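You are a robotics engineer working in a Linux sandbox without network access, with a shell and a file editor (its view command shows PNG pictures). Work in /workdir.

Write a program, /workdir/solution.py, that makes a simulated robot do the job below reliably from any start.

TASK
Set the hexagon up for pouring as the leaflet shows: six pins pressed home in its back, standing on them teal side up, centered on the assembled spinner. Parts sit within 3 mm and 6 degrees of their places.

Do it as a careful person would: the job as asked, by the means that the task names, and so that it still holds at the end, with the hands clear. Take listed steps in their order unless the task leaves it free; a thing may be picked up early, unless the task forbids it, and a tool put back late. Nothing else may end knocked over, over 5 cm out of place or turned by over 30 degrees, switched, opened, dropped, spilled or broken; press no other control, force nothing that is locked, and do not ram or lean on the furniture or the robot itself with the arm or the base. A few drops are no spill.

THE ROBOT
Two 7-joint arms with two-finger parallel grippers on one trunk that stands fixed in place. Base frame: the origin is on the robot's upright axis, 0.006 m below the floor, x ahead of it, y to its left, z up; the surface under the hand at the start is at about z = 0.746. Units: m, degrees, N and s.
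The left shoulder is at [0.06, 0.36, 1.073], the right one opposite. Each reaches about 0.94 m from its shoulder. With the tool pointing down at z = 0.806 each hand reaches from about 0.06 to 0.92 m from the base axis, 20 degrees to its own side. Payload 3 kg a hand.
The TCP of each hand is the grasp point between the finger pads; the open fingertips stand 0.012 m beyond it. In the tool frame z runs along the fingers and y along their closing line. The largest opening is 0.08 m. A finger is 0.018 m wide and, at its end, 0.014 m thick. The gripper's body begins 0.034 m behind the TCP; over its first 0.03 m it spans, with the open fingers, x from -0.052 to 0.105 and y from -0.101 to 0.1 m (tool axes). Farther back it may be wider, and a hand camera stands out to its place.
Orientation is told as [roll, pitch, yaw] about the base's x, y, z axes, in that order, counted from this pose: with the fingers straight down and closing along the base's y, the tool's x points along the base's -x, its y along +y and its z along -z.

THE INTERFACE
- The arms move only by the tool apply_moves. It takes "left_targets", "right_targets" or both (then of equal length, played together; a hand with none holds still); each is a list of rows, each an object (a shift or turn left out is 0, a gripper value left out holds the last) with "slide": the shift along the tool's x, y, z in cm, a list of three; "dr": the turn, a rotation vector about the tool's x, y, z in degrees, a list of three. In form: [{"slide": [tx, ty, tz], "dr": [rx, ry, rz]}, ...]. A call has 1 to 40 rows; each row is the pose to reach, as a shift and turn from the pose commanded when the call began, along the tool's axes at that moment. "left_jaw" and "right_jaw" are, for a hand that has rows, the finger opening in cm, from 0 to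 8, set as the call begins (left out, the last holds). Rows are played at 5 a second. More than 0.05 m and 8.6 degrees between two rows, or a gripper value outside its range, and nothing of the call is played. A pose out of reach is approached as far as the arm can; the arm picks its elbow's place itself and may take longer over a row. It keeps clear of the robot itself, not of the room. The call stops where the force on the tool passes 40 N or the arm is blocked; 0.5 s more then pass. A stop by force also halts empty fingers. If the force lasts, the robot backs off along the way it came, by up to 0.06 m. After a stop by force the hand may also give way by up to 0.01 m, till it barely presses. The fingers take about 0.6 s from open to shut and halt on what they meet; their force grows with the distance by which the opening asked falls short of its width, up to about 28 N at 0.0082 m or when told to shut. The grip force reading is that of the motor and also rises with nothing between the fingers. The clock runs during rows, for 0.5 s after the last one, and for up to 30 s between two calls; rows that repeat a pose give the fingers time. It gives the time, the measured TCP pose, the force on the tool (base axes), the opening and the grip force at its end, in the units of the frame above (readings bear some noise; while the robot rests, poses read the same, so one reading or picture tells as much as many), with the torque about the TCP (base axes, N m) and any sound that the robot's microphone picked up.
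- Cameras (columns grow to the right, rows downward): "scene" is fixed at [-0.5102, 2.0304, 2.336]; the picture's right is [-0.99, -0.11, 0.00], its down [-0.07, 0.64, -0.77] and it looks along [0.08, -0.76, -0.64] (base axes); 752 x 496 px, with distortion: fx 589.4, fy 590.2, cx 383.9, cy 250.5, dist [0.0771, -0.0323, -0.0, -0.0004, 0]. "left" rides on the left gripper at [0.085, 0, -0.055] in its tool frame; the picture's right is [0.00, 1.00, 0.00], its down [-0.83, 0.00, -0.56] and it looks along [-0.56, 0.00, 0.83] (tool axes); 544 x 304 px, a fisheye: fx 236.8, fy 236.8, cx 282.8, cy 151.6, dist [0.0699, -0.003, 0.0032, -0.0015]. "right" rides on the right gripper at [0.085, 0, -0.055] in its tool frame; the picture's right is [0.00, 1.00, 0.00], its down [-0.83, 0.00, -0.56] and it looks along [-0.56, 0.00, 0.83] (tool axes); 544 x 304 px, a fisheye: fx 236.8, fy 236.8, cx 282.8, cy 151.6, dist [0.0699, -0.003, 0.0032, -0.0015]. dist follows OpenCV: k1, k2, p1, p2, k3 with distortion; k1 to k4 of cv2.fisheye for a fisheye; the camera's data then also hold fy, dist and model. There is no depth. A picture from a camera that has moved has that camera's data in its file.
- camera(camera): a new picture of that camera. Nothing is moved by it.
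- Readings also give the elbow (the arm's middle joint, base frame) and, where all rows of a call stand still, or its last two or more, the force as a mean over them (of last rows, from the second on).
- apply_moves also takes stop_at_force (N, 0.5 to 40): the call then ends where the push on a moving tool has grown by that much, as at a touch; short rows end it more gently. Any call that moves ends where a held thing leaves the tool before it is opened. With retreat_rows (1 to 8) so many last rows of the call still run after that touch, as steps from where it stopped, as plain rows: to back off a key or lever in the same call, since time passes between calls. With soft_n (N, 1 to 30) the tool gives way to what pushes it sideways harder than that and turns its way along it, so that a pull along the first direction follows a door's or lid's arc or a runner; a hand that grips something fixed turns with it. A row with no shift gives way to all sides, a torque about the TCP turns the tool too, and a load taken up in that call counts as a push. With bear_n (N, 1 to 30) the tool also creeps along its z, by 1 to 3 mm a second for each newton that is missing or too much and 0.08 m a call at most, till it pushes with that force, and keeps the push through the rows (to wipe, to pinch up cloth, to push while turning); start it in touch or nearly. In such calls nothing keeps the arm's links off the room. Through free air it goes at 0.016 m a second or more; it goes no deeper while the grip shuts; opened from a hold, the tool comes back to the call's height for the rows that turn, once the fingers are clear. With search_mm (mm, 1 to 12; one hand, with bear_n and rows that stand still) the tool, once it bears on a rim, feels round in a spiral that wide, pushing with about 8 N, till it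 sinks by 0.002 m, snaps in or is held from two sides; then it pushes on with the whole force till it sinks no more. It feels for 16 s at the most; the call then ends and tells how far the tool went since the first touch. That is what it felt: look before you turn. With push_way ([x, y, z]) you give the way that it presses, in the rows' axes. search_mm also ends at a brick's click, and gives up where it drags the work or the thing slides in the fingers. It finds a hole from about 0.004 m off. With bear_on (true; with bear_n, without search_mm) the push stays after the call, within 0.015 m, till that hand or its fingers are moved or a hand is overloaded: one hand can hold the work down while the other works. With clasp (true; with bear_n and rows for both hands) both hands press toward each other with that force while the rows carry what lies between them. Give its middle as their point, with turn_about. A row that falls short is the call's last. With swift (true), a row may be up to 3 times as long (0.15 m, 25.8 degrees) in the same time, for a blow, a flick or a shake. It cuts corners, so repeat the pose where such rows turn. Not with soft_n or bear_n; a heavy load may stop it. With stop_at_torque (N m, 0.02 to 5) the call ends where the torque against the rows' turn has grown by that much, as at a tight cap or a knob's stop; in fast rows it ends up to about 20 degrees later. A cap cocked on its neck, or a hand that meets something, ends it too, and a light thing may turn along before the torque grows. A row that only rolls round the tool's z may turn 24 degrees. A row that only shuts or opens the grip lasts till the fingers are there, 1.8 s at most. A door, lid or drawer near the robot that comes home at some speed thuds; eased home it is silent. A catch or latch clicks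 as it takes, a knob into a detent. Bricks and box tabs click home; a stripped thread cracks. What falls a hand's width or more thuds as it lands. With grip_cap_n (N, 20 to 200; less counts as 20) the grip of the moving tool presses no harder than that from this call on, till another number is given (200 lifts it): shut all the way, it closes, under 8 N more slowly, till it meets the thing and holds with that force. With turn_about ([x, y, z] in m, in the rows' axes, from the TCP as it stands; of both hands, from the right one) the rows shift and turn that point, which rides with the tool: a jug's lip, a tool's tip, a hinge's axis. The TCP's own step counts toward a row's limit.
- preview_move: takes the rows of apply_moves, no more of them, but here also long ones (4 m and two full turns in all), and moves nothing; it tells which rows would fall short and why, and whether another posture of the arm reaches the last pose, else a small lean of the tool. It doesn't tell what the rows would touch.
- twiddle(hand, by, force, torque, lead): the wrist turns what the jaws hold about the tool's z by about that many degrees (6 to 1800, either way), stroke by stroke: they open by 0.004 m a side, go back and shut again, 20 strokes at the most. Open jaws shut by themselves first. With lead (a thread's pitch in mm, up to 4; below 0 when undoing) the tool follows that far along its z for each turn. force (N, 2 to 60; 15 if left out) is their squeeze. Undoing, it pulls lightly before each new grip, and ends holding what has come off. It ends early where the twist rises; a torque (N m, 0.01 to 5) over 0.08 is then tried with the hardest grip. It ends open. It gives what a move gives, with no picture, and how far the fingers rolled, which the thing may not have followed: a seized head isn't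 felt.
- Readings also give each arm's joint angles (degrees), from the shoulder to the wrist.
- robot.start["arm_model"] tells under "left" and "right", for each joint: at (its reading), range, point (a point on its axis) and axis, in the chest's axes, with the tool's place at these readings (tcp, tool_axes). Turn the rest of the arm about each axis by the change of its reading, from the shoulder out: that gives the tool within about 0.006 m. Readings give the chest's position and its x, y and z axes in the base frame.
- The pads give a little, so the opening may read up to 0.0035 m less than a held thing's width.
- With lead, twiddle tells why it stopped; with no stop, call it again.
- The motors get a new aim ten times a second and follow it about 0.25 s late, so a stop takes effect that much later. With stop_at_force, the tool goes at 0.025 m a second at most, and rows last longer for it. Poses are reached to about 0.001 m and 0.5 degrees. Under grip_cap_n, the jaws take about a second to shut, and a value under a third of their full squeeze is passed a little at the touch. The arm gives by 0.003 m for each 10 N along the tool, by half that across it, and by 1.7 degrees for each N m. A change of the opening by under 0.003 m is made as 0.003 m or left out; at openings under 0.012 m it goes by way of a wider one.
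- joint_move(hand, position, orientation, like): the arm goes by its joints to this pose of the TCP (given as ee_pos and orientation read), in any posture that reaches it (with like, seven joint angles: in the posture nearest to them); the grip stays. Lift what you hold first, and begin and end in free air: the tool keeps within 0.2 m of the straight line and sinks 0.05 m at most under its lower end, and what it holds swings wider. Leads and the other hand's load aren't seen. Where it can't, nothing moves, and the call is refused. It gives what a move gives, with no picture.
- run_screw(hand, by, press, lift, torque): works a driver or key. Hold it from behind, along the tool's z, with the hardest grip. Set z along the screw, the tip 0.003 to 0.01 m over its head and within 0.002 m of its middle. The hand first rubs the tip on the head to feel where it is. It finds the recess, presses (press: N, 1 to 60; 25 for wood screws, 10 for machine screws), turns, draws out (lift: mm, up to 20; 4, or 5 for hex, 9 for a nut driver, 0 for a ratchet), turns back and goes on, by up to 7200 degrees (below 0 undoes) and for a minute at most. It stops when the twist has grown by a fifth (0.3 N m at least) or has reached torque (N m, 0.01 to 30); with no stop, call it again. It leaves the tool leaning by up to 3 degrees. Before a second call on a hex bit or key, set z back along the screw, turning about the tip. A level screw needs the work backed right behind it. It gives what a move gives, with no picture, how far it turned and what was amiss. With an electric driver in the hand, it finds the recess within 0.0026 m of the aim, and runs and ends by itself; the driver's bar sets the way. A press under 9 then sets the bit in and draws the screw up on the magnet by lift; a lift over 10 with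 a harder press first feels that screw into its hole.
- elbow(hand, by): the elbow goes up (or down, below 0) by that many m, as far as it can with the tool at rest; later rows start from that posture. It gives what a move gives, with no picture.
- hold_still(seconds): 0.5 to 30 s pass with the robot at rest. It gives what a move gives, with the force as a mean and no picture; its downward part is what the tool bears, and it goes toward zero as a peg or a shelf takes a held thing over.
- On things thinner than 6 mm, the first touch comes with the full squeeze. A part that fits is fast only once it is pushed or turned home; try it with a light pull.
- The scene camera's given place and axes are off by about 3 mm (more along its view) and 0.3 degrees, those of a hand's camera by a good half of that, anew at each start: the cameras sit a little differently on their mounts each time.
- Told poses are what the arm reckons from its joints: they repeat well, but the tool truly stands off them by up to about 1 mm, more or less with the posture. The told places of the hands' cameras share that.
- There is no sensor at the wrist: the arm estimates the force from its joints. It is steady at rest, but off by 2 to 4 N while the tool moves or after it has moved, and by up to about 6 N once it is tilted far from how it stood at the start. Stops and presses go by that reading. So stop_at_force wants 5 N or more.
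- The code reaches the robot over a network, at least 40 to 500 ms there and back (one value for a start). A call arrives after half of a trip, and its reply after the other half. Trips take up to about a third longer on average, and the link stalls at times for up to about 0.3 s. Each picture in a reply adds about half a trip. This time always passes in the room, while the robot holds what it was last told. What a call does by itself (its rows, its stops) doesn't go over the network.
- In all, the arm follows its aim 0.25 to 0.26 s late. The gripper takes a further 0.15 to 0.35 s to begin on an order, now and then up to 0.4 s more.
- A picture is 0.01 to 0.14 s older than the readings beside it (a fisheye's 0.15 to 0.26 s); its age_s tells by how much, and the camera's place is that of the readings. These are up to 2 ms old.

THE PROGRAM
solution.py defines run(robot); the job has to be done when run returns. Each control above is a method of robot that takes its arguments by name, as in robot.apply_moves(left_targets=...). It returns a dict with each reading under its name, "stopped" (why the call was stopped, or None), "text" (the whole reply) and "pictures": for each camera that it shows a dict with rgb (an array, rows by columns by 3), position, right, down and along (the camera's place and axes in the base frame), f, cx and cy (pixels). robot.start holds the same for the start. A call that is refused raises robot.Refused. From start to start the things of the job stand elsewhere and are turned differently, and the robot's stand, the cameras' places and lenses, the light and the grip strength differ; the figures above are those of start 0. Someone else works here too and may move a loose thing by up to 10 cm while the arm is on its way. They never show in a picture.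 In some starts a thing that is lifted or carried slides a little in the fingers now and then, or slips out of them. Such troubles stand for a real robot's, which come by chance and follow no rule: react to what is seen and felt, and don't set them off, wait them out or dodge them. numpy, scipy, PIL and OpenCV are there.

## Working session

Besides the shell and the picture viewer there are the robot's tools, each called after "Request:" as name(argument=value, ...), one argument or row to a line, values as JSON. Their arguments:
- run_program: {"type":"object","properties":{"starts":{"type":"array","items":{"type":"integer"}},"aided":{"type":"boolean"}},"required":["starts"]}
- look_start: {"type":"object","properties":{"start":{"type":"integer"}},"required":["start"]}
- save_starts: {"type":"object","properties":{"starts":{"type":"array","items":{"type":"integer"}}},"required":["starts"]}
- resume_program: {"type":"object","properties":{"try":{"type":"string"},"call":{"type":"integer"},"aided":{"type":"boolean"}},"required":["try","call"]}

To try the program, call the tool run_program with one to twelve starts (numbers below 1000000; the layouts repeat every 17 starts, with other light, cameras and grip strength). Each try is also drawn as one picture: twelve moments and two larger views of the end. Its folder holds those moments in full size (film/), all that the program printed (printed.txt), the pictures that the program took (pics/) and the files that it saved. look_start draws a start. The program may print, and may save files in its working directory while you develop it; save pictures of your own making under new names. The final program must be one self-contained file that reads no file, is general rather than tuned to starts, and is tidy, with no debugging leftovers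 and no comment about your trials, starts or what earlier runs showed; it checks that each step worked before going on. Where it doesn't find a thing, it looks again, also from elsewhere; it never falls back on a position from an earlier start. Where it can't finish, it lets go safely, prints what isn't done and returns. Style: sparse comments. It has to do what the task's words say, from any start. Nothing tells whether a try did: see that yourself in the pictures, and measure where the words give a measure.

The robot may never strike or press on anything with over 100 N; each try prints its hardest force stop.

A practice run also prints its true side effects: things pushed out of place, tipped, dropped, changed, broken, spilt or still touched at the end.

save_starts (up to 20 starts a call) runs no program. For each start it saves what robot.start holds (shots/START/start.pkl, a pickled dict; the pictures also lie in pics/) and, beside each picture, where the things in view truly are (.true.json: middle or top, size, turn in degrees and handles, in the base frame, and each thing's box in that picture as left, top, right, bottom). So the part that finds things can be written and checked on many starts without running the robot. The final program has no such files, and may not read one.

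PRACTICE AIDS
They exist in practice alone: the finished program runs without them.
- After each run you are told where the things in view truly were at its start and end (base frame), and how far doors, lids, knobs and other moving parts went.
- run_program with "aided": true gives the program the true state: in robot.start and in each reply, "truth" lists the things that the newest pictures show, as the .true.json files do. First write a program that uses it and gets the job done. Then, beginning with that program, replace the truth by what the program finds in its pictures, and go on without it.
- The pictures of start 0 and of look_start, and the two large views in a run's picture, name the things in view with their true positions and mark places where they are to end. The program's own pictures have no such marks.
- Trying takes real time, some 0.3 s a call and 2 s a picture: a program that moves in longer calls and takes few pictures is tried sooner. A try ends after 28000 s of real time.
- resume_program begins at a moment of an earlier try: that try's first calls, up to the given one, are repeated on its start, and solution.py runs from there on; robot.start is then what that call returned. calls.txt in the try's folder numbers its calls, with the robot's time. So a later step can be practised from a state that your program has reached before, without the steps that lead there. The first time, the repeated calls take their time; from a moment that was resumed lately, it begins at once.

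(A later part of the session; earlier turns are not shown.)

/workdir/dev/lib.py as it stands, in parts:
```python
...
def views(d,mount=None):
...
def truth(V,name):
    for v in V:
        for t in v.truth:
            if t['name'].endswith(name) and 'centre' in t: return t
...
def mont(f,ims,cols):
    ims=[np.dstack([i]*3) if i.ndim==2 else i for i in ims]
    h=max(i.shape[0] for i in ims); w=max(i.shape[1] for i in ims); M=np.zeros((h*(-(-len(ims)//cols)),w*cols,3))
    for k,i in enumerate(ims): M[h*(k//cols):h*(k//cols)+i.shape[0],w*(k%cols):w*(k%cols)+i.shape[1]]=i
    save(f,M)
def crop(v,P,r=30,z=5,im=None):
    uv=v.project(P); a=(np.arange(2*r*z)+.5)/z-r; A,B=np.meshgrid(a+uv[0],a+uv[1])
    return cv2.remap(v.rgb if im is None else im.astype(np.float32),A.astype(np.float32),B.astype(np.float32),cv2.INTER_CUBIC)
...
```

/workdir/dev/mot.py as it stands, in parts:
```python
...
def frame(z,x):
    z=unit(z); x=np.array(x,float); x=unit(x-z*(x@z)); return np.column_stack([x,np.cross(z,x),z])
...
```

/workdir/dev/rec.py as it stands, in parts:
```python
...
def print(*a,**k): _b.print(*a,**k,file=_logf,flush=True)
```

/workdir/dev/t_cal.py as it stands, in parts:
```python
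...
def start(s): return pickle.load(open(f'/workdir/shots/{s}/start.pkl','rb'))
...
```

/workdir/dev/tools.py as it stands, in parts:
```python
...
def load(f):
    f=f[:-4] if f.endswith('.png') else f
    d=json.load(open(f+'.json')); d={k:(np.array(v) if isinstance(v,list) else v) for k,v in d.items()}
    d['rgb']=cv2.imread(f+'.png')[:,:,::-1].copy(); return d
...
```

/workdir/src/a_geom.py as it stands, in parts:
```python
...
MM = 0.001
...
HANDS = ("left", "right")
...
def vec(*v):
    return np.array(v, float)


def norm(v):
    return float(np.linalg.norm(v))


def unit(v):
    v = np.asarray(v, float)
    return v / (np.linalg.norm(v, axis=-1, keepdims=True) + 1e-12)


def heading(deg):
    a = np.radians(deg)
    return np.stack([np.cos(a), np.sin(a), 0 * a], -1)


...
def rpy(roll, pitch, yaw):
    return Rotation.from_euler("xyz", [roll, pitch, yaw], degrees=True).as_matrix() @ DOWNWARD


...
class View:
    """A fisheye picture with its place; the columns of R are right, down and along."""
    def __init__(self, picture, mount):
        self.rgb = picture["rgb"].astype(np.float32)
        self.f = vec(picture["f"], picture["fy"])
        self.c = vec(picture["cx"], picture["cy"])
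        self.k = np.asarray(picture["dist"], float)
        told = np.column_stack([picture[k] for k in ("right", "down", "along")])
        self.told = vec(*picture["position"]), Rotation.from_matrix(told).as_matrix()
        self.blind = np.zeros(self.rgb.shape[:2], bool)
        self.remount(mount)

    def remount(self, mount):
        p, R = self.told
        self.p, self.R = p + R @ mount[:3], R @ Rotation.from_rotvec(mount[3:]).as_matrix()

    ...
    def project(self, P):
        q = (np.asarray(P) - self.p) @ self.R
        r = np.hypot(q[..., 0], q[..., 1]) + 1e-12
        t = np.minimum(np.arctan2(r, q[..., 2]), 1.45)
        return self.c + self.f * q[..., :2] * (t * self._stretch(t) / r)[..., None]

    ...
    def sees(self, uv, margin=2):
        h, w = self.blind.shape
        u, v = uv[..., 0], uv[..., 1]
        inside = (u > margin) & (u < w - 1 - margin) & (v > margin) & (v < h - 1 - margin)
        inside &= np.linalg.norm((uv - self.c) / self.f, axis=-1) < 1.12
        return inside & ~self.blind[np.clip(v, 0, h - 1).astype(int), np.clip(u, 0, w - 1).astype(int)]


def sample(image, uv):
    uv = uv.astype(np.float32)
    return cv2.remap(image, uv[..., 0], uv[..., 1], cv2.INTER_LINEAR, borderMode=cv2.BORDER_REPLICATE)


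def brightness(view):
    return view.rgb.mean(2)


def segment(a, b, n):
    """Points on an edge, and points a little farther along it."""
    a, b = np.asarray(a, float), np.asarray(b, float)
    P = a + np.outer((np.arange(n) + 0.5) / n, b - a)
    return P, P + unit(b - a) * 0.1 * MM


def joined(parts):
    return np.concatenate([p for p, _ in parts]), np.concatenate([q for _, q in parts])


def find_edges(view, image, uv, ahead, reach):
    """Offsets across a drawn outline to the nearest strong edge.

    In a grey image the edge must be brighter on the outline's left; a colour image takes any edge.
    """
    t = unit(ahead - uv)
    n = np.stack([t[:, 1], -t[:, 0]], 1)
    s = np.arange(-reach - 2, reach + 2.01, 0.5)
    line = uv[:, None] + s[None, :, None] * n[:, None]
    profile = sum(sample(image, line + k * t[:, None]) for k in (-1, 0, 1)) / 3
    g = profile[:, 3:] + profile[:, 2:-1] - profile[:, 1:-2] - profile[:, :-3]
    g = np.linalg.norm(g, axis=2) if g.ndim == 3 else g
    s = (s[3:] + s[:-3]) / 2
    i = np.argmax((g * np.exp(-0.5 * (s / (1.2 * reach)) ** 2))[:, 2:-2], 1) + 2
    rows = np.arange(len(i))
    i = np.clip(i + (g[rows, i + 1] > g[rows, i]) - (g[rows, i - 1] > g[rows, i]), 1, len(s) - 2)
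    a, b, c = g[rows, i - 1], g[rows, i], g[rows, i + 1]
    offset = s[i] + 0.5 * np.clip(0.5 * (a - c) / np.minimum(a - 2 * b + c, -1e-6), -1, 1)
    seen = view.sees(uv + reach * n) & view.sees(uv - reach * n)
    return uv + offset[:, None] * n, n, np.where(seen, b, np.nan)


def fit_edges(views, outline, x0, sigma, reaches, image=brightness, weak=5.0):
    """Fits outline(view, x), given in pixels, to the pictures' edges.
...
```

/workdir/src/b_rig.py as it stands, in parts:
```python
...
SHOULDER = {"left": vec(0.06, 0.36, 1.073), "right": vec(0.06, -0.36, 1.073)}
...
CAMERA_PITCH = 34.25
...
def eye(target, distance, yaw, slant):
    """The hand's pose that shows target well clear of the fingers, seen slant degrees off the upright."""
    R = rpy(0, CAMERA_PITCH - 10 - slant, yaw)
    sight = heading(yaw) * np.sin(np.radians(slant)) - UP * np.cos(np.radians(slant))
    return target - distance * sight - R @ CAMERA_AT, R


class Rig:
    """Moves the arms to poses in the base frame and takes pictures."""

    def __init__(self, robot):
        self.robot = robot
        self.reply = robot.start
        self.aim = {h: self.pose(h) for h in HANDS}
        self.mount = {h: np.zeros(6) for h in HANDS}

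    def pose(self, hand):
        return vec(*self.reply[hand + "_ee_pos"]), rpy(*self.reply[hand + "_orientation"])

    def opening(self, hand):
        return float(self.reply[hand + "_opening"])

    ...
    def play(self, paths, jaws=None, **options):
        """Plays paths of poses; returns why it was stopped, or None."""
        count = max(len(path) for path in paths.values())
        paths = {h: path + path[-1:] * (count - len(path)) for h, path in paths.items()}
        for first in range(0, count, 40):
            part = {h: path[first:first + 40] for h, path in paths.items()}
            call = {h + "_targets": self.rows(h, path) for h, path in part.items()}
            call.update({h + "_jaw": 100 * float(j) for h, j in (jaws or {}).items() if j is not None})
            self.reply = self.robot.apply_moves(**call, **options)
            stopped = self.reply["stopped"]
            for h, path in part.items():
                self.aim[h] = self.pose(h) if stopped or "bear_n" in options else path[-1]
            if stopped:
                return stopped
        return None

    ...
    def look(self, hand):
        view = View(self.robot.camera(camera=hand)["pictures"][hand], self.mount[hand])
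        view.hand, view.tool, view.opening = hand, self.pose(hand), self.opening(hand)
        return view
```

```bash
cd /workdir && python3 - <<'EOF'
s=open('/workdir/src/b_rig.py').read()
s=s.replace('''            stopped = self.reply["stopped"]
''','''            stopped = self.reply["stopped"] or ("out of reach" if "out of reach" in self.reply["text"] else None)
''')
s=s.replace('''        view.hand, view.tool, view.opening = hand, self.pose(hand), self.opening(hand)
''','''        view.hand, view.tool, view.opening = hand, self.pose(hand), self.opening(hand)
        mask_fingers(view)
''')
s=s.replace('''class Rig:''','''def in_reach(hand, p, R):
    d = p - 0.207 * R[:, 2] - SHOULDER[hand]
    return 0.215 < norm(d - 0.088 * unit(d - R[:, 2] * (d @ R[:, 2]))) < 0.705


def hand_pieces(opening):
    """The fingers and the gripper's body as convex pieces, in the tool's frame."""
    def slab(z, x, y0, y1, side):
        return [(sx * x * MM, side * (opening / 2 + y * MM), z * MM) for sx in (-1, 1) for y in (y0, y1)]

    pieces = []
    for side in (-1, 1):
        pieces.append(slab(12, 9, 0, 12, side) + slab(-3, 9, 0, 15, side))
        pieces.append(slab(-3, 9.5, 2, 15, side) + slab(-34, 11, 9, 27, side))
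    return [np.array(p) for p in pieces]


def cover(view, pieces, pose, mask, margin=0):
    p, R = pose
    for piece in pieces:
        between = (piece[:, None] + piece[None]).reshape(-1, 3) / 2
        hull = cv2.convexHull(np.round(view.project(p + between @ R.T)).astype(np.int32))
        cv2.fillConvexPoly(mask, hull, 1)
        if margin:
            cv2.polylines(mask, [hull], True, 1, 2 * margin + 1)


def mask_fingers(view):
    mask = np.zeros(view.blind.shape, np.uint8)
    body = [np.array([(x, y + dy, z) for x in (-0.024, 0.024) for dy in (0, 0.02) for z in (-0.034, -0.045)])
            for y in np.arange(-0.1, 0.09, 0.02)]
    cover(view, hand_pieces(view.opening) + body, view.tool, mask, 2)
    view.blind = mask > 0


class Rig:''')
open('/workdir/src/b_rig.py','w').write(s)
EOF
cat > src/c_kit.py <<'EOF'


# ---------------------------------------------------------------- finding the kit
# Sizes are in mm for a kit of scale 1; heights are over the board's top.

APOTHEM, BORDER, RECESS, THICK = 85.0, 77.8, 60.0, 16.3
PLATTER_R, PLATTER_RINGS, PLATTER_FLOOR = 111.0, (75.5, 91.0), 19.0


def ring(c, r, n, outward=True):
    a = np.arange(n) * 360 / n
    return c + r * heading(a), c + r * heading(a + (0.1 if outward else -0.1))


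def polygon(corners, n, trim=0.06):
    following = np.roll(corners, -1, 0)
    return joined([segment(a + trim * (b - a), b - trim * (b - a), n) for a, b in zip(corners, following)])


def hexagon_corners(c, yaw, apothem):
    return c + apothem / np.cos(np.pi / 6) * heading(yaw + 60 * np.arange(6))


def hexagon_back(x):
    """x: middle of the top, yaw, scale."""
    return joined([polygon(hexagon_corners(x[:3], x[3], a * MM * x[4]), 10) for a in (APOTHEM, BORDER, RECESS)])


def platter_rings(x):
    """x: middle of the floor, yaw, scale."""
    return joined([ring(x[:3], (r + 0.8 * side) * MM * x[4], 48, side > 0) for r in PLATTER_RINGS for side in (-1, 1)])


def colour(view):
    return view.rgb


def calibrate(views, model, x0, image):
    """Finds how a camera sits on its hand, along with the place and size of the thing that it shows."""
    def outline(view, x):
        view.remount(x[:6])
        return tuple(view.project(P) for P in model(x[6:]))

    sigma = [3 * MM] * 3 + [0.005] * 3 + [5 * MM] * 3 + [2, 0.03]
    x, share = fit_edges(views, outline, np.r_[np.zeros(6), x0], sigma, (9, 7, 5, 3, 2, 2), image)
    return x[:6], x[6:], share
EOF
cat > dev/t1.py <<'EOF'
exec(open('/workdir/dev/lib.py').read())
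M={}
for d in sorted(glob.glob('runs/009_*')+glob.glob('runs/010_*')):
    V=views(d); M[d]={}
    t=truth(V,'platter'); m,x,sh=calibrate(V[4:8],platter_rings,[*t['centre'][:2],t['foot_top_z'][0]+0.004,0,1.0*t['size'][0]/0.222],brightness); M[d]['left']=m
    print(d,'L',m[:3]*1000,np.degrees(m[3:]),x[:3]*1000,x[3:],round(sh,2),t['centre'],t['foot_top_z'],round(t['size'][0]/0.222,3))
    t=truth(V,'panel'); m,x,sh=calibrate(V[8:12],hexagon_back,[*t['centre'][:2],t['foot_top_z'][1],t['yaw'],t['size'][0]/0.196],colour); M[d]['right']=m
    print('                 R',m[:3]*1000,np.degrees(m[3:]),x[:3]*1000,x[3:],round(sh,2),t['centre'],t['foot_top_z'],t['yaw']); M[d]['hex']=x
pickle.dump(M,open('dev/mounts.pkl','wb'))
ims=[]
for v in (V[4],V[9]):
    im=v.rgb.copy(); im[v.blind]*=[1,.6,1]; ims.append(cv2.resize(im,None,fx=2,fy=2))
mont('m.png',ims,1)
EOF
time python3 dev/t1.py
```

```text
runs/009_start0 L [-0.265  0.66  -1.555] [0.02  0.069 0.037] [599.056 313.206 773.516] [0.    0.998] 0.37 [0.599, 0.313, 0.775] [0.77, 0.781] 1.0
                 R [ 3.32   2.582 -0.975] [ 0.128  0.282 -0.044] [ 549.349 -218.987  771.562] [-150.143    0.994] 0.98 [0.549, -0.219, 0.762] [0.754, 0.771] -150.0
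runs/010_start18 L [-0.716 -0.738 -0.909] [0.061 0.138 0.065] [590.884 434.107 756.103] [0.    0.964] 0.37 [0.591, 0.434, 0.758] [0.753, 0.764] 0.968
                 R [ 0.998 -0.05  -0.741] [ 0.037 -0.297  0.185] [ 734.301 -139.815  753.972] [-7.781  0.968] 0.98 [0.735, -0.141, 0.746] [0.738, 0.754] -8.0
runs/010_start20 L [ 0.17  -2.074  0.347] [0.123 0.041 0.029] [451.246 485.777 763.64 ] [0.    0.993] 0.37 [0.452, 0.485, 0.771] [0.765, 0.776] 0.986
                 R [2.492 1.424 5.345] [-0.029  0.21   0.072] [628.365 -11.435 766.294] [-44.598   0.994] 0.97 [0.628, -0.011, 0.758] [0.75, 0.766] -44.0
runs/010_start26 L [-1.048  1.394 -1.455] [0.053 0.066 0.036] [740.43  320.346 771.38 ] [0.    0.955] 0.4 [0.741, 0.32, 0.774] [0.769, 0.78] 0.959
                 R [ 1.13  -1.613  0.807] [0.093 0.075 0.052] [ 717.254 -235.187  770.37 ] [14.315  0.953] 0.97 [0.717, -0.234, 0.762] [0.754, 0.77] 15.0
runs/010_start27 L [ 0.357  2.4   -0.862] [ 0.222 -0.002 -0.012] [605.018 523.102 775.349] [0.    0.958] 0.38 [0.605, 0.522, 0.777] [0.771, 0.782] 0.959
                 R [-1.428  0.795  4.398] [-0.142  0.372  0.077] [758.258 -92.186 772.915] [-0.805  0.942] 0.98 [0.759, -0.093, 0.764] [0.757, 0.772] -1.0
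runs/010_start29 L [ 1.354 -0.81   0.751] [ 0.196 -0.121 -0.068] [719.847 276.219 770.561] [0.    1.033] 0.41 [0.72, 0.276, 0.776] [0.77, 0.782] 1.032
                 R [0.183 0.442 0.65 ] [0.029 0.163 0.045] [ 647.613 -383.634  770.415] [85.297  1.036] 0.99 [0.648, -0.383, 0.763] [0.754, 0.771] 85.0
runs/010_start31 L [-0.461 -0.241 -1.064] [ 0.038  0.124 -0.034] [648.411 430.302 761.136] [0.    1.001] 0.5 [0.649, 0.431, 0.764] [0.758, 0.769] 0.986
                 R [ 0.392 -0.198  0.806] [-0.075  0.072  0.022] [ 788.747 -161.973  759.63 ] [14.916  0.983] 0.99 [0.789, -0.162, 0.751] [0.743, 0.759] 15.0
runs/010_start32 L [-1.654 -0.885 -0.184] [0.073 0.321 0.197] [518.966 449.176 769.239] [0.    0.973] 0.35 [0.519, 0.45, 0.772] [0.766, 0.778] 0.973
                 R [-0.046  1.877  0.205] [-0.063  0.088 -0.038] [569.051 -66.321 768.022] [31.223  0.966] 0.96 [0.569, -0.066, 0.759] [0.751, 0.767] 31.0
runs/010_start33 L [-0.314 -0.179 -0.184] [ 0.027 -0.013 -0.026] [436.438 482.851 765.486] [0.    0.987] 0.38 [0.437, 0.484, 0.768] [0.762, 0.774] 0.991
                 R [-0.326 -0.538  1.249] [-0.089  0.181  0.004] [667.247 -35.519 763.571] [17.459  0.993] 0.97 [0.667, -0.035, 0.755] [0.747, 0.763] 18.0
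real	0m7.570s
user	0m7.035s
sys	0m0.294s
```

View /workdir/m.png

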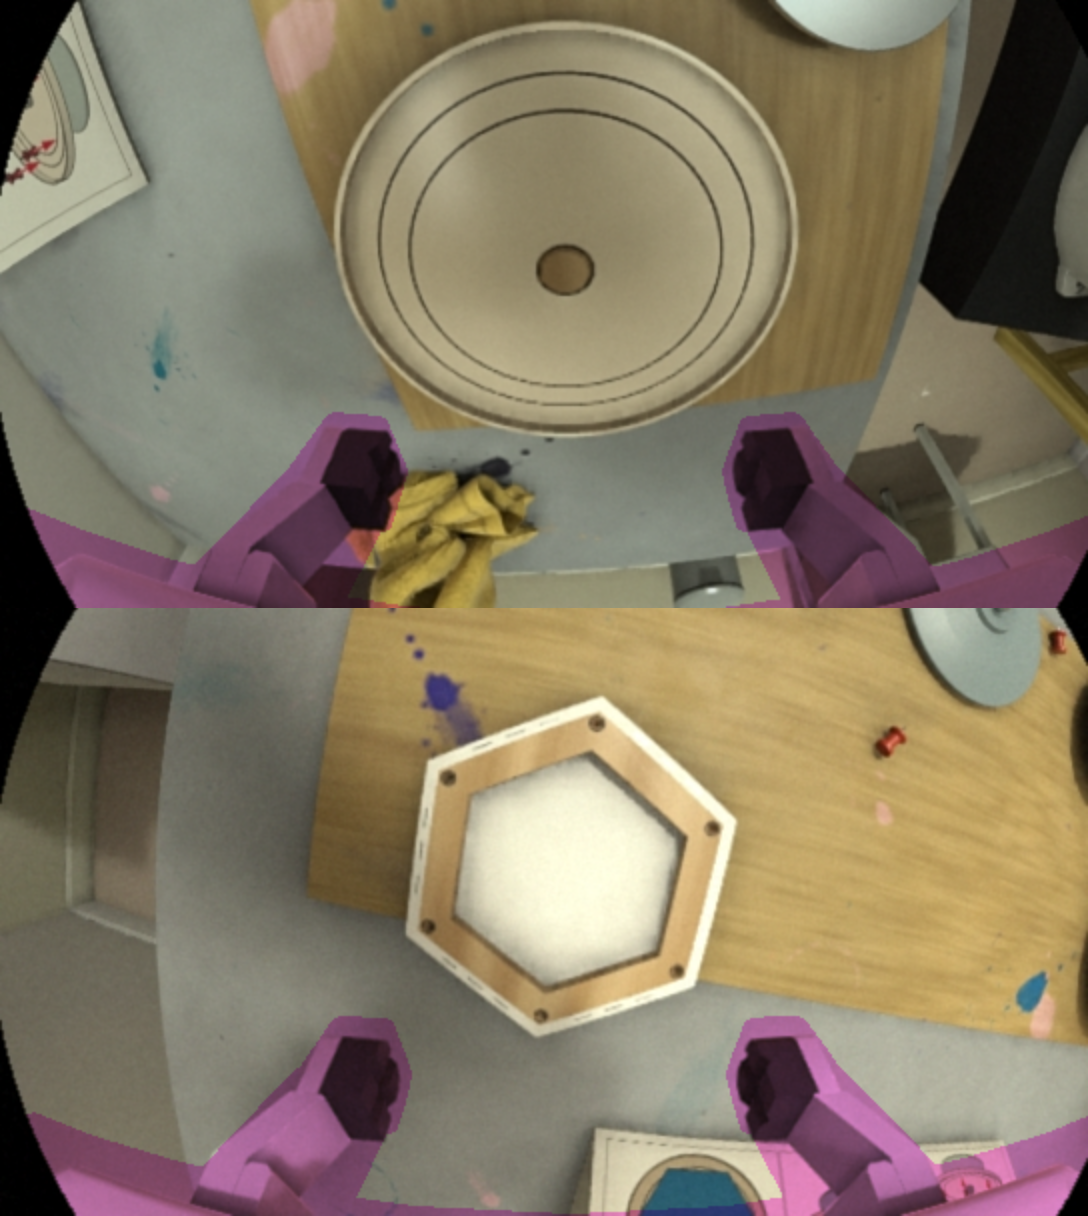

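```bash
cd /workdir && cat > dev/t2.py <<'EOF'
exec(open('/workdir/dev/lib.py').read())
ims=[]
for d in ['runs/010_start18','runs/010_start26','runs/010_start33']:
    V=views(d)
    for v in (V[0],V[9]):
        p,R=v.tool
        ims.append(crop(v,p+R@vec(0,0.046,0.004),40,5)**0.6*9)
        ims.append(crop(v,p+R@vec(0,-0.046,0.004),40,5)**0.6*9)
mont('m.png',ims,4)
EOF
python3 dev/t2.py 2>/dev/null
```

```text
(no output)
```

View /workdir/m.png

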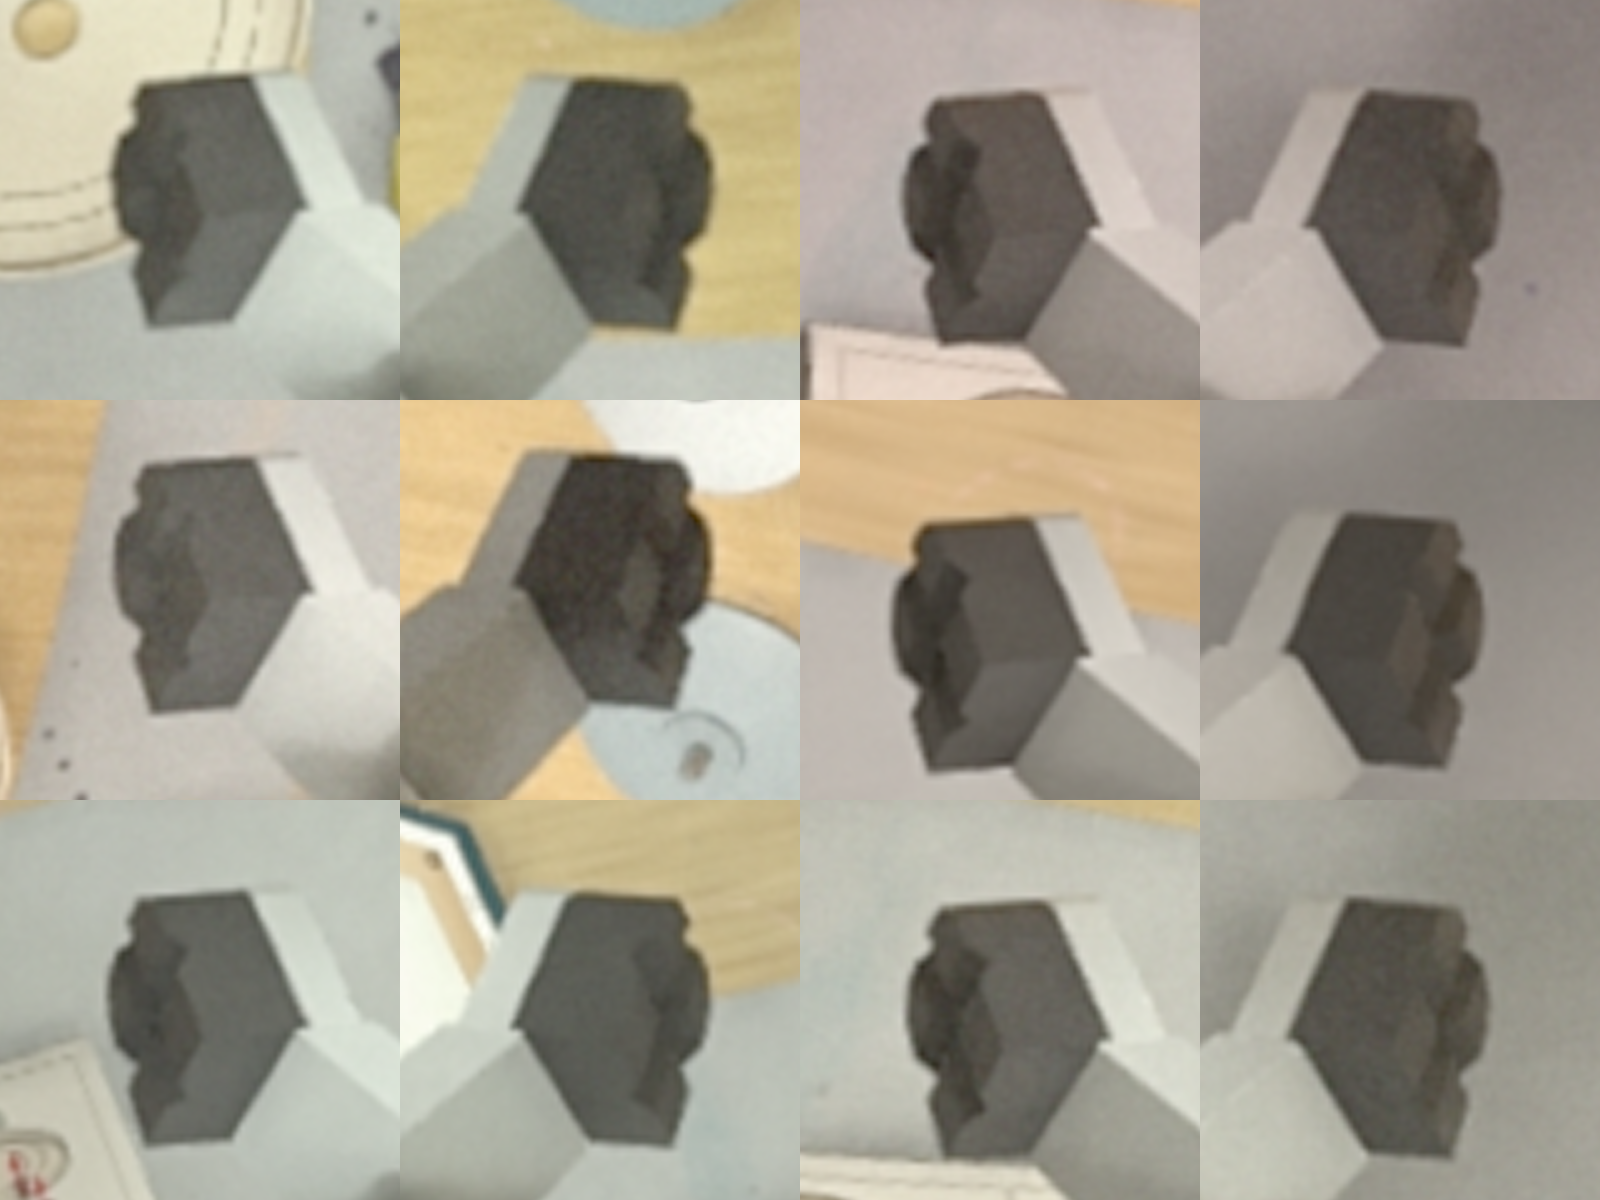

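```bash
cd /workdir && cat > dev/t3.py <<'EOF'
exec(open('/workdir/dev/lib.py').read())
a=np.radians(CAMERA_PITCH); MR=np.column_stack([[0,1,0],[-np.cos(a),0,-np.sin(a)],[-np.sin(a),0,np.cos(a)]])
def pads(w,m):
    X,yo,zb,zt,yi=np.array(m)*MM; P=[]
    for s in (1,-1):
        E=[((X,w+yo,zb+.002),(X,w+yo,zt-.002),8),((X,w+0.007,zt),(X,w+0.002,zt),5),
           ((-X,w+0.002,zb),(-X,w+0.007,zb),5),((-X+.003,w+yo,zb),(X-.002,w+yo,zb),8),((-X,w+yi,zb+.005),(-X,w+yi,zb+.001),4)]
        for p,q,n in E:
            p,q=vec(*p)*[1,s,1],vec(*q)*[1,s,1]
            P.append(segment(p,q,n) if s<0 else segment(q,p,n))
    return joined(P)
VV=[]
for s in range(17):
    S=pickle.load(open(f'shots/{s}/start.pkl','rb'))
    for h in HANDS:
        v=View(S['pictures'][h],np.zeros(6)); v.tool=(vec(*S[h+'_ee_pos']),rpy(*S[h+'_orientation'])); v.opening=S[h+'_opening']; VV.append(v)
for d in sorted(glob.glob('runs/010_*')):
    V=views(d); VV+=[V[5],V[9]]
def cal(v,m):
    v.blind[:]=False
    p,R=v.tool; P,Q=(p+A@R.T for A in pads(v.opening/2,m))
    def outline(v,x):
        v.remount(np.r_[x,0,0,0]); return v.project(P),v.project(Q)
    im=60*np.log(brightness(v)+15); best=None
    if not hasattr(v,'x'):
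      for dx in np.arange(-6,6.1,1):
        for dy in np.arange(-6,6.1,1):
          for dz in np.arange(-6,6.1,2):
            x=vec(dx,dy,dz)*MM; uv,ah=outline(v,x); t=unit(ah-uv); n=np.stack([t[:,1],-t[:,0]],1)
            s=sample(im,np.stack([uv+2*n,uv-2*n])); sc=np.minimum(s[0]-s[1],45).sum()
            if best is None or sc>best[0]: best=(sc,x)
      v.x=best[1]
    v.x,sh=fit_edges([v],outline,v.x,[30*MM]*3,[3,2,2])
    uv,ah=outline(v,v.x); e,n,st=find_edges(v,brightness(v),uv,ah,2)
    return uv,e,n,st,sh
m=np.array([8.75,8.6,-5.5,12,0.3])
for it in range(4):
    F=[cal(v,m) for v in VV]; X=np.array([v.x for v in VV]); mean=X.mean(0)
    print(m,'mean',mean*1000,'L',X[0::2].mean(0)*1000,'R',X[1::2].mean(0)*1000,'sd',X.std(0)*1000,'share',np.mean([f[4] for f in F]),min(f[4] for f in F))
    print(np.round(np.median([((f[1]-f[0])*f[2]).sum(1) for f in F],0),1))
    def res(q):
        out=[]
        for v,(uv,e,n,st,sh) in zip(VV,F):
            v.remount(np.r_[v.x+q[5:]*MM,0,0,0]); p,R=v.tool
            out.append(((v.project(p+pads(v.opening/2,q[:5])[0]@R.T)-e)*n).sum(1)[st>8])
        return np.concatenate(out+[(mean*1000+q[5:])*5])
    q=least_squares(res,np.r_[m,0,0,0],loss='soft_l1',f_scale=0.3).x; m=q[:5]
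    for v in VV: v.x=v.x+q[5:]*MM
EOF
time python3 dev/t3.py
```

```text
[ 8.75  8.6  -5.5  12.    0.3 ] mean [0.144 0.945 0.478] L [-0.553  1.385 -0.443] R [0.841 0.505 1.398] sd [1.233 1.188 1.916] share 0.616 0.4
[-0.3  0.6  0.6  0.7  0.7  0.8  0.9  0.9  0.5  0.5  0.3 -0.2  0.   0.8  0.8  0.7  0.6  0.5 -0.2 -0.2 -0.2 -0.2 -0.1 -0.2 -0.2 -0.2  1.   0.9  1.   1.1  1.1  1.1  1.1  1.1  1.   0.9  0.8 -0.  -0.2
 -0.  -0.  -0.2  0.3  0.4  0.4  0.5  0.5  0.6 -0.2 -0.2 -0.2 -0.2 -0.2 -0.2 -0.2 -0.2  0.8  0.8  0.7  0.7]
[ 9.553  9.158 -4.685 11.955  0.672] mean [0.186 0.037 0.04 ] L [-0.521  0.479 -0.878] R [ 0.894 -0.405  0.959] sd [1.245 1.137 1.895] share 0.8333333333333333 0.4
[-0.6 -0.1 -0.   0.   0.1  0.1  0.1  0.1  0.3  0.3  0.1 -0.2  0.3  0.2  0.1  0.  -0.1 -0.1  0.   0.1  0.   0.1  0.   0.   0.  -0.   0.1  0.   0.1  0.1  0.2  0.2  0.2  0.1  0.1  0.   0.  -0.6 -0.3
 -0.5 -0.1 -0.2  0.  -0.1 -0.1 -0.   0.   0.1 -0.1 -0.1 -0.1 -0.1 -0.1 -0.1 -0.1 -0.   0.1  0.   0.  -0.1]
[ 9.584  9.184 -4.66  10.329  0.683] mean [ 0.186 -0.038  0.028] L [-0.519  0.384 -0.891] R [ 0.891 -0.461  0.948] sd [1.244 1.117 1.91 ] share 0.8283333333333333 0.6333333333333333
[-0.1 -0.   0.   0.   0.1  0.1  0.1  0.1 -1.9 -1.8 -1.7 -1.7 -1.7  0.1  0.  -0.1 -0.1 -0.2 -0.   0.   0.   0.   0.  -0.  -0.  -0.   0.  -0.  -0.   0.   0.2  0.2  0.2  0.2  0.1  0.   0.   0.  -1.5
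 -1.7 -1.7 -1.8 -1.8 -0.2 -0.2 -0.1 -0.  -0.  -0.1 -0.1 -0.1 -0.1 -0.1 -0.1 -0.1 -0.1 -0.  -0.  -0.1 -0.1]
[ 9.615  9.218 -4.631  9.293  0.716] mean [ 0.185 -0.023 -0.023] L [-0.523  0.404 -0.946] R [ 0.893 -0.45   0.9  ] sd [1.245 1.109 1.906] share 0.9826666666666667 0.4666666666666667
[-0.1 -0.1 -0.1 -0.  -0.   0.   0.   0.  -0.2 -0.1 -0.   0.1  0.1  0.2  0.1 -0.  -0.1 -0.1  0.   0.1  0.1  0.1  0.1  0.   0.   0.   0.   0.   0.   0.1  0.1  0.1  0.1  0.1  0.   0.  -0.  -0.   0.1
  0.1  0.  -0.  -0.  -0.2 -0.1 -0.   0.1  0.1 -0.  -0.1 -0.1 -0.1 -0.1 -0.1 -0.  -0.   0.   0.  -0.  -0.1]
real	0m11.601s
user	0m14.362s
sys	0m0.270s
```

```bash
cd /workdir && python3 - <<'EOF'
s=open('/workdir/src/a_geom.py').read()
i=s.index('def find_edges')
s=s[:i]+'''def any_edge(view, line):
    profile = sample(view.rgb, line)
    return np.linalg.norm(profile[:, 6:-2] + profile[:, 5:-3] - profile[:, 3:-5] - profile[:, 2:-6], axis=2)


def brighter_outside(view, line):
    profile = sample(view.grey, line)
    return profile[:, 6:-2] + profile[:, 5:-3] - profile[:, 3:-5] - profile[:, 2:-6]


def dark_line(view, line):
    profile = cv2.blur(sample(view.grey, line), (3, 1))
    return 2 * (np.minimum(profile[:, 8:], profile[:, :-8]) - profile[:, 4:-4])


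def find_edges(view, uv, ahead, reach, response):
    """The nearest strong edges across a drawn outline: their places, normals and strengths."""
    t = unit(ahead - uv)
    n = np.stack([t[:, 1], -t[:, 0]], 1)
    s = np.arange(-reach - 3, reach + 3.01, 0.5)
    line = uv[:, None] + s[None, :, None] * n[:, None]
    g = sum(response(view, line + k * t[:, None]) for k in (-1, 0, 1)) / 3
    s = s[4:-4]
    i = np.argmax((g * np.exp(-0.5 * (s / (1.2 * reach)) ** 2))[:, 2:-2], 1) + 2
    rows = np.arange(len(i))
    i = np.clip(i + (g[rows, i + 1] > g[rows, i]) - (g[rows, i - 1] > g[rows, i]), 1, len(s) - 2)
    a, b, c = g[rows, i - 1], g[rows, i], g[rows, i + 1]
    offset = s[i] + 0.5 * np.clip(0.5 * (a - c) / np.minimum(a - 2 * b + c, -1e-6), -1, 1)
    seen = view.sees(uv + reach * n) & view.sees(uv - reach * n)
    return uv + offset[:, None] * n, n, np.where(seen, b, np.nan)


def fit_edges(views, model, x0, sigma, reaches, response=any_edge):
    """Fits model(x, view), edges in space, to the pictures; sigma is the doubt in x0.

    Returns x and the share of the visible edges that were met.
    """
    x0, sigma = np.asarray(x0, float), np.asarray(sigma, float)
    y = np.zeros(len(x0))
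    share = 0.0
    for reach in reaches:
        found = [find_edges(v, *[v.project(P) for P in model(x0 + y * sigma, v)], reach, response) for v in views]
        strength = np.concatenate([s for _, _, s in found])
        good = np.nan_to_num(strength) > 6
        if good.sum() < 8:
            return x0, 0.0

        def misses(y):
            parts = []
            for v, (e, n, _) in zip(views, found):
                P = model(x0 + y * sigma, v)[0]
                parts.append(((v.project(P) - e) * n).sum(1))
            return np.concatenate(parts)[good]

        r = misses(y)
        J = np.column_stack([(misses(y + 1e-3 * d) - r) / 1e-3 for d in np.eye(len(y))])
        dy = np.zeros(len(y))
        for scale in (0.6, 0.4, 0.25, 0.15, 0.15):
            w = 1 / (1 + ((r + J @ dy) / max(scale * reach, 0.4)) ** 2)
            dy = -np.linalg.solve(J.T @ (J * w[:, None]) + np.eye(len(y)), J.T @ (w * r) + y)
        y = y + dy
        share = float((np.abs(misses(y)) < 0.9).sum() / (~np.isnan(strength)).sum())
    return x0 + y * sigma, share
'''
s=s.replace('''def brightness(view):
    return view.rgb.mean(2)


''','').replace('''        self.f = vec(picture["f"]''','''        self.grey = self.rgb.mean(2)
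        self.f = vec(picture["f"]''')
open('/workdir/src/a_geom.py','w').write(s)
EOF
cat > src/c_kit.py <<'EOF'


# ---------------------------------------------------------------- finding the kit
# Sizes are in mm for a kit of scale 1; heights are over the board's top.

APOTHEM, BORDER, RECESS, THICK = 85.0, 77.8, 60.0, 16.3
PLATTER_R, PLATTER_RINGS, PLATTER_FLOOR = 111.0, (75.5, 91.0), 19.0


def ring(c, r, n):
    a = np.arange(n) * 360 / n
    return c + r * heading(a), c + r * heading(a - 0.1)


def polygon(corners, n, trim=0.06):
    following = np.roll(corners, -1, 0)
    return joined([segment(a + trim * (b - a), b - trim * (b - a), n) for a, b in zip(corners, following)])


def hexagon_corners(c, yaw, apothem):
    return c + apothem / np.cos(np.pi / 6) * heading(yaw + 60 * np.arange(6))


def hexagon_back(x, view=None):
    """x: middle of the top, yaw, scale."""
    return joined([polygon(hexagon_corners(x[:3], x[3], a * MM * x[4]), 10) for a in (APOTHEM, BORDER, RECESS)])


def platter_rings(x, view=None):
    """x: middle of the floor, yaw, scale."""
    return joined([ring(x[:3], r * MM * x[4], 60) for r in PLATTER_RINGS])


def pad_edges(opening):
    """The black pads' outline as the hand's camera sees it, in the tool's frame."""
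    x, y, back, tip = 9.6, 9.2, -4.6, 9.3
    edges = [((x, y, back + 2), (x, y, tip - 2)), ((x, 7, tip), (x, 2, tip)), ((-x, 2, back), (-x, 7, back)),
             ((3 - x, y, back), (x - 2, y, back)), ((-x, 0.7, back + 5), (-x, 0.7, back + 1))]
    edges = np.array(edges) * MM + vec(0, opening / 2, 0)
    return joined([segment(b, a, 6) for a, b in edges] + [segment(a, b, 6) for a, b in edges * vec(1, -1, 1)])


def seat_camera(views, mount):
    """Shifts the camera's mount until the open pads are drawn where the pictures show them."""
    def model(shift, view):
        view.remount(np.r_[shift, mount[3:]])
        return tuple(view.tool[0] + P @ view.tool[1].T for P in pad_edges(view.opening))

    def contrast(shift):
        uv, ahead = (views[0].project(P) for P in model(shift, views[0]))
        n = unit(ahead - uv)[:, ::-1] * vec(2, -2)
        outside, inside = np.log(sample(views[0].grey, np.stack([uv + n, uv - n])) + 15)
        return np.minimum(outside - inside, 0.7).sum()

    blinds = [v.blind for v in views]
    for v in views:
        v.blind = np.zeros_like(v.blind)
    guess = max(np.mgrid[-6:7, -6:7, -6:7:3].reshape(3, -1).T * MM, key=contrast)
    shift, share = fit_edges(views, model, guess, [10 * MM] * 3, (3, 2, 2), brighter_outside)
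    for v, blind in zip(views, blinds):
        v.blind = blind
    return shift if share > 0.5 else mount[:3]


def calibrate(views, model, x, response):
    """Finds how a camera sits on its hand, along with the place and size of the thing that it shows."""
    def seen_with(x, view):
        view.remount(np.r_[mount[:3], x[:3]])
        return model(x[3:])

    mount = np.zeros(6)
    for reaches in ((9, 7, 5, 3), (3, 2), (2, 2)):
        mount[:3] = seat_camera(views, mount)
        sigma = [0.003] * 3 + [10 * MM] * 3 + [3, 0.05]
        fit, share = fit_edges(views, seen_with, np.r_[0, 0, 0, x], sigma, reaches, response) \
            if reaches[0] > 3 else fit_edges(views, seen_with, np.r_[mount[3:], x], sigma, reaches, response)
        mount[3:], x = fit[:3], fit[3:]
    return mount, x, share
EOF
python3 - <<'EOF'
s=open('/workdir/src/c_kit.py').read()
a=s.index("        fit, share = fit_edges(views, seen_with"); b=s.index("        mount[3:], x = fit")
s=s[:a]+"        fit, share = fit_edges(views, seen_with, np.r_[mount[3:], x], sigma, reaches, response)\n"+s[b:]
open('/workdir/src/c_kit.py','w').write(s)
EOF
cat > dev/t1.py <<'EOF'
exec(open('/workdir/dev/lib.py').read())
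M={}; E=[]
for d in sorted(glob.glob('runs/009_*')+glob.glob('runs/010_*')):
    V=views(d); M[d]={}
    t=truth(V,'platter'); m,x,sh=calibrate(V[4:8],platter_rings,[*t['centre'][:2],t['foot_top_z'][0]+0.004,0,1.0*t['size'][0]/0.222],dark_line); M[d]['left']=m; M[d]['plat']=x
    e=[*(x[:3]-t['centre'])*1000,x[4]-t['size'][0]/0.222]
    print(d,'L',m[:3]*1000,np.degrees(m[3:]),vec(*e),round(sh,2))
    t=truth(V,'panel'); m,x,sh=calibrate(V[8:12],hexagon_back,[*t['centre'][:2],t['foot_top_z'][1],t['yaw'],t['size'][0]/0.196],any_edge); M[d]['right']=m
    f=[*(x[:3]-t['centre'])*1000,x[4]-truth(V,'board')['size'][0]/0.85]; E.append(e+f)
    print('                 R',m[:3]*1000,np.degrees(m[3:]),vec(*f),round(x[3]-t['yaw'],2),round(sh,2)); M[d]['hex']=x
print(np.mean(E,0),np.std(E,0))
pickle.dump(M,open('dev/mounts.pkl','wb'))
EOF
time python3 dev/t1.py
```

```text
runs/009_start0 L [-0.889  1.329 -0.399] [-0.231  0.164 -0.01 ] [-0.096  0.155 -2.124 -0.001] 1.0
                 R [ 4.381  1.336 -0.952] [-0.084  0.017 -0.024] [ 0.338 -0.031  8.522 -0.002] -0.28 0.98
runs/010_start18 L [-1.282  0.142 -1.392] [-0.099  0.057  0.04 ] [-0.206  0.248 -2.369  0.002] 0.99
                 R [-0.064 -0.97  -0.588] [-0.121 -0.043  0.098] [-0.726  1.215  7.449  0.001] 0.4 0.99
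runs/010_start20 L [ 0.111 -0.544 -1.317] [-0.144 -0.092  0.009] [ 0.08  -0.696 -2.354 -0.004] 1.0
                 R [ 2.082 -0.239  8.209] [-0.282  0.304  0.077] [ 0.326 -0.427  7.298 -0.001] -0.56 0.97
runs/010_start26 L [-0.661  1.713 -1.095] [-0.262 -0.099 -0.042] [-0.559  0.291 -2.964 -0.   ] 1.0
                 R [ 1.148 -3.074  0.768] [-0.164  0.069  0.077] [ 0.233 -1.191  7.543 -0.001] -0.72 0.97
runs/010_start27 L [0.676 0.873 2.056] [-0.385 -0.082  0.048] [ 0.009  1.186 -2.338 -0.004] 1.0
                 R [-0.615 -0.706  3.184] [-0.428  0.171  0.158] [-0.774  0.807  8.072 -0.005] 0.08 0.98
runs/010_start29 L [ 1.603 -1.479 -1.765] [-0.194  0.191  0.   ] [-0.302  0.505 -1.942 -0.003] 1.0
                 R [ 0.01  -0.182  0.937] [-0.073  0.204  0.044] [-0.403 -0.627  7.034  0.004] 0.31 0.99
runs/010_start31 L [-1.086 -0.437 -1.723] [-0.113  0.232 -0.022] [-0.485 -0.618 -2.732 -0.004] 1.0
                 R [ 0.962 -1.162  0.801] [-0.237 -0.066  0.103] [-0.225 -0.01   7.973  0.   ] -0.19 0.99
runs/010_start32 L [-2.237 -0.22   0.834] [-0.102  0.181  0.102] [ 0.131 -0.836 -2.718 -0.   ] 1.0
                 R [ 0.152  0.391 -0.003] [-0.329  0.039 -0.011] [ 0.027 -0.338  8.205  0.   ] 0.17 0.96
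runs/010_start33 L [-1.178 -0.425 -0.986] [ 0.026  0.164 -0.009] [ 0.718  0.428 -2.766  0.002] 1.0
                 R [-0.136 -1.45   1.7  ] [-0.247  0.131  0.055] [ 0.236 -0.525  8.081  0.   ] -0.61 0.97
[-0.079  0.074 -2.478 -0.001 -0.107 -0.125  7.797 -0.   ] [0.361 0.626 0.316 0.003 0.417 0.697 0.459 0.002]
real	0m15.201s
user	0m15.069s
sys	0m0.183s
```

```bash
cd /workdir && cat > dev/t4.py <<'EOF'
exec(open('/workdir/dev/lib.py').read())
M=pickle.load(open('dev/mounts.pkl','rb'))
ims=[];reds=[];chs=[]
for d in ['runs/010_start18','runs/010_start20','runs/010_start26','runs/010_start29','runs/010_start32','runs/010_start33']:
    V=views(d,M[d])[12:]
    for v in V[:12:1][::1]:
        ts=[t for t in v.truth if t['name']=='jumbo pin']
        t=min(ts,key=lambda t:norm(v.project(vec(*t['centre']))-[283,110]))
        ims.append(crop(v,vec(*t['centre']),32,3))
ims=[i for k,i in enumerate(ims) if k%12 in (0,1,4,5,7,8,9,10)]
mont('m.png',ims,8)
EOF
python3 dev/t4.py 2>/dev/null
```

```text
(no output)
```

View /workdir/m.png

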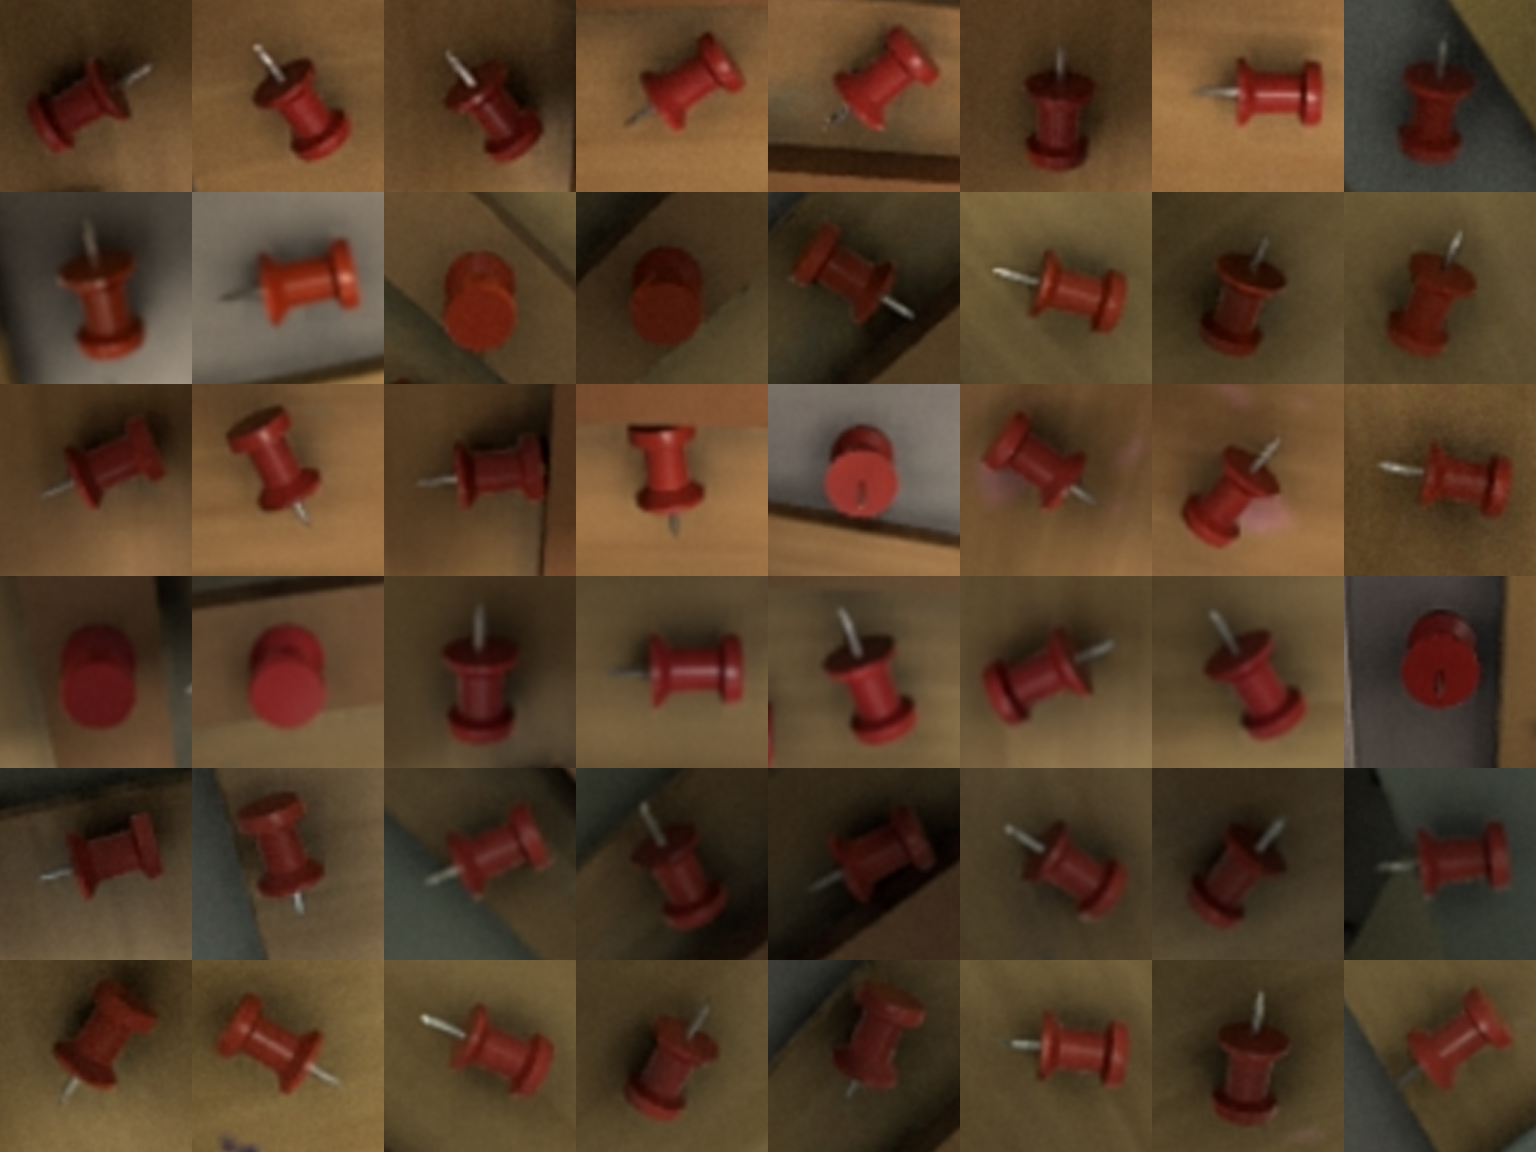

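```bash
cd /workdir && cat > dev/t5.py <<'EOF'
exec(open('/workdir/dev/lib.py').read())
M=pickle.load(open('dev/mounts.pkl','rb'))
ims=[]
def red(v):
    r,g,b=np.moveaxis(cv2.GaussianBlur(v.rgb,(0,0),0.6),2,0)
    return np.log((r+6)/(g+6))
for d in ['runs/010_start18','runs/010_start20','runs/010_start26','runs/010_start29','runs/010_start32','runs/010_start33']:
    V=views(d,M[d])
    for v in (V[1],V[16],V[22]):
        ims.append(cv2.applyColorMap(np.clip(red(v)/1.5*255,0,255).astype(np.uint8),cv2.COLORMAP_JET)[:,:,::-1])
mont('m.png',ims,3)
EOF
python3 dev/t5.py 2>/dev/null
```

```text
(no output)
```

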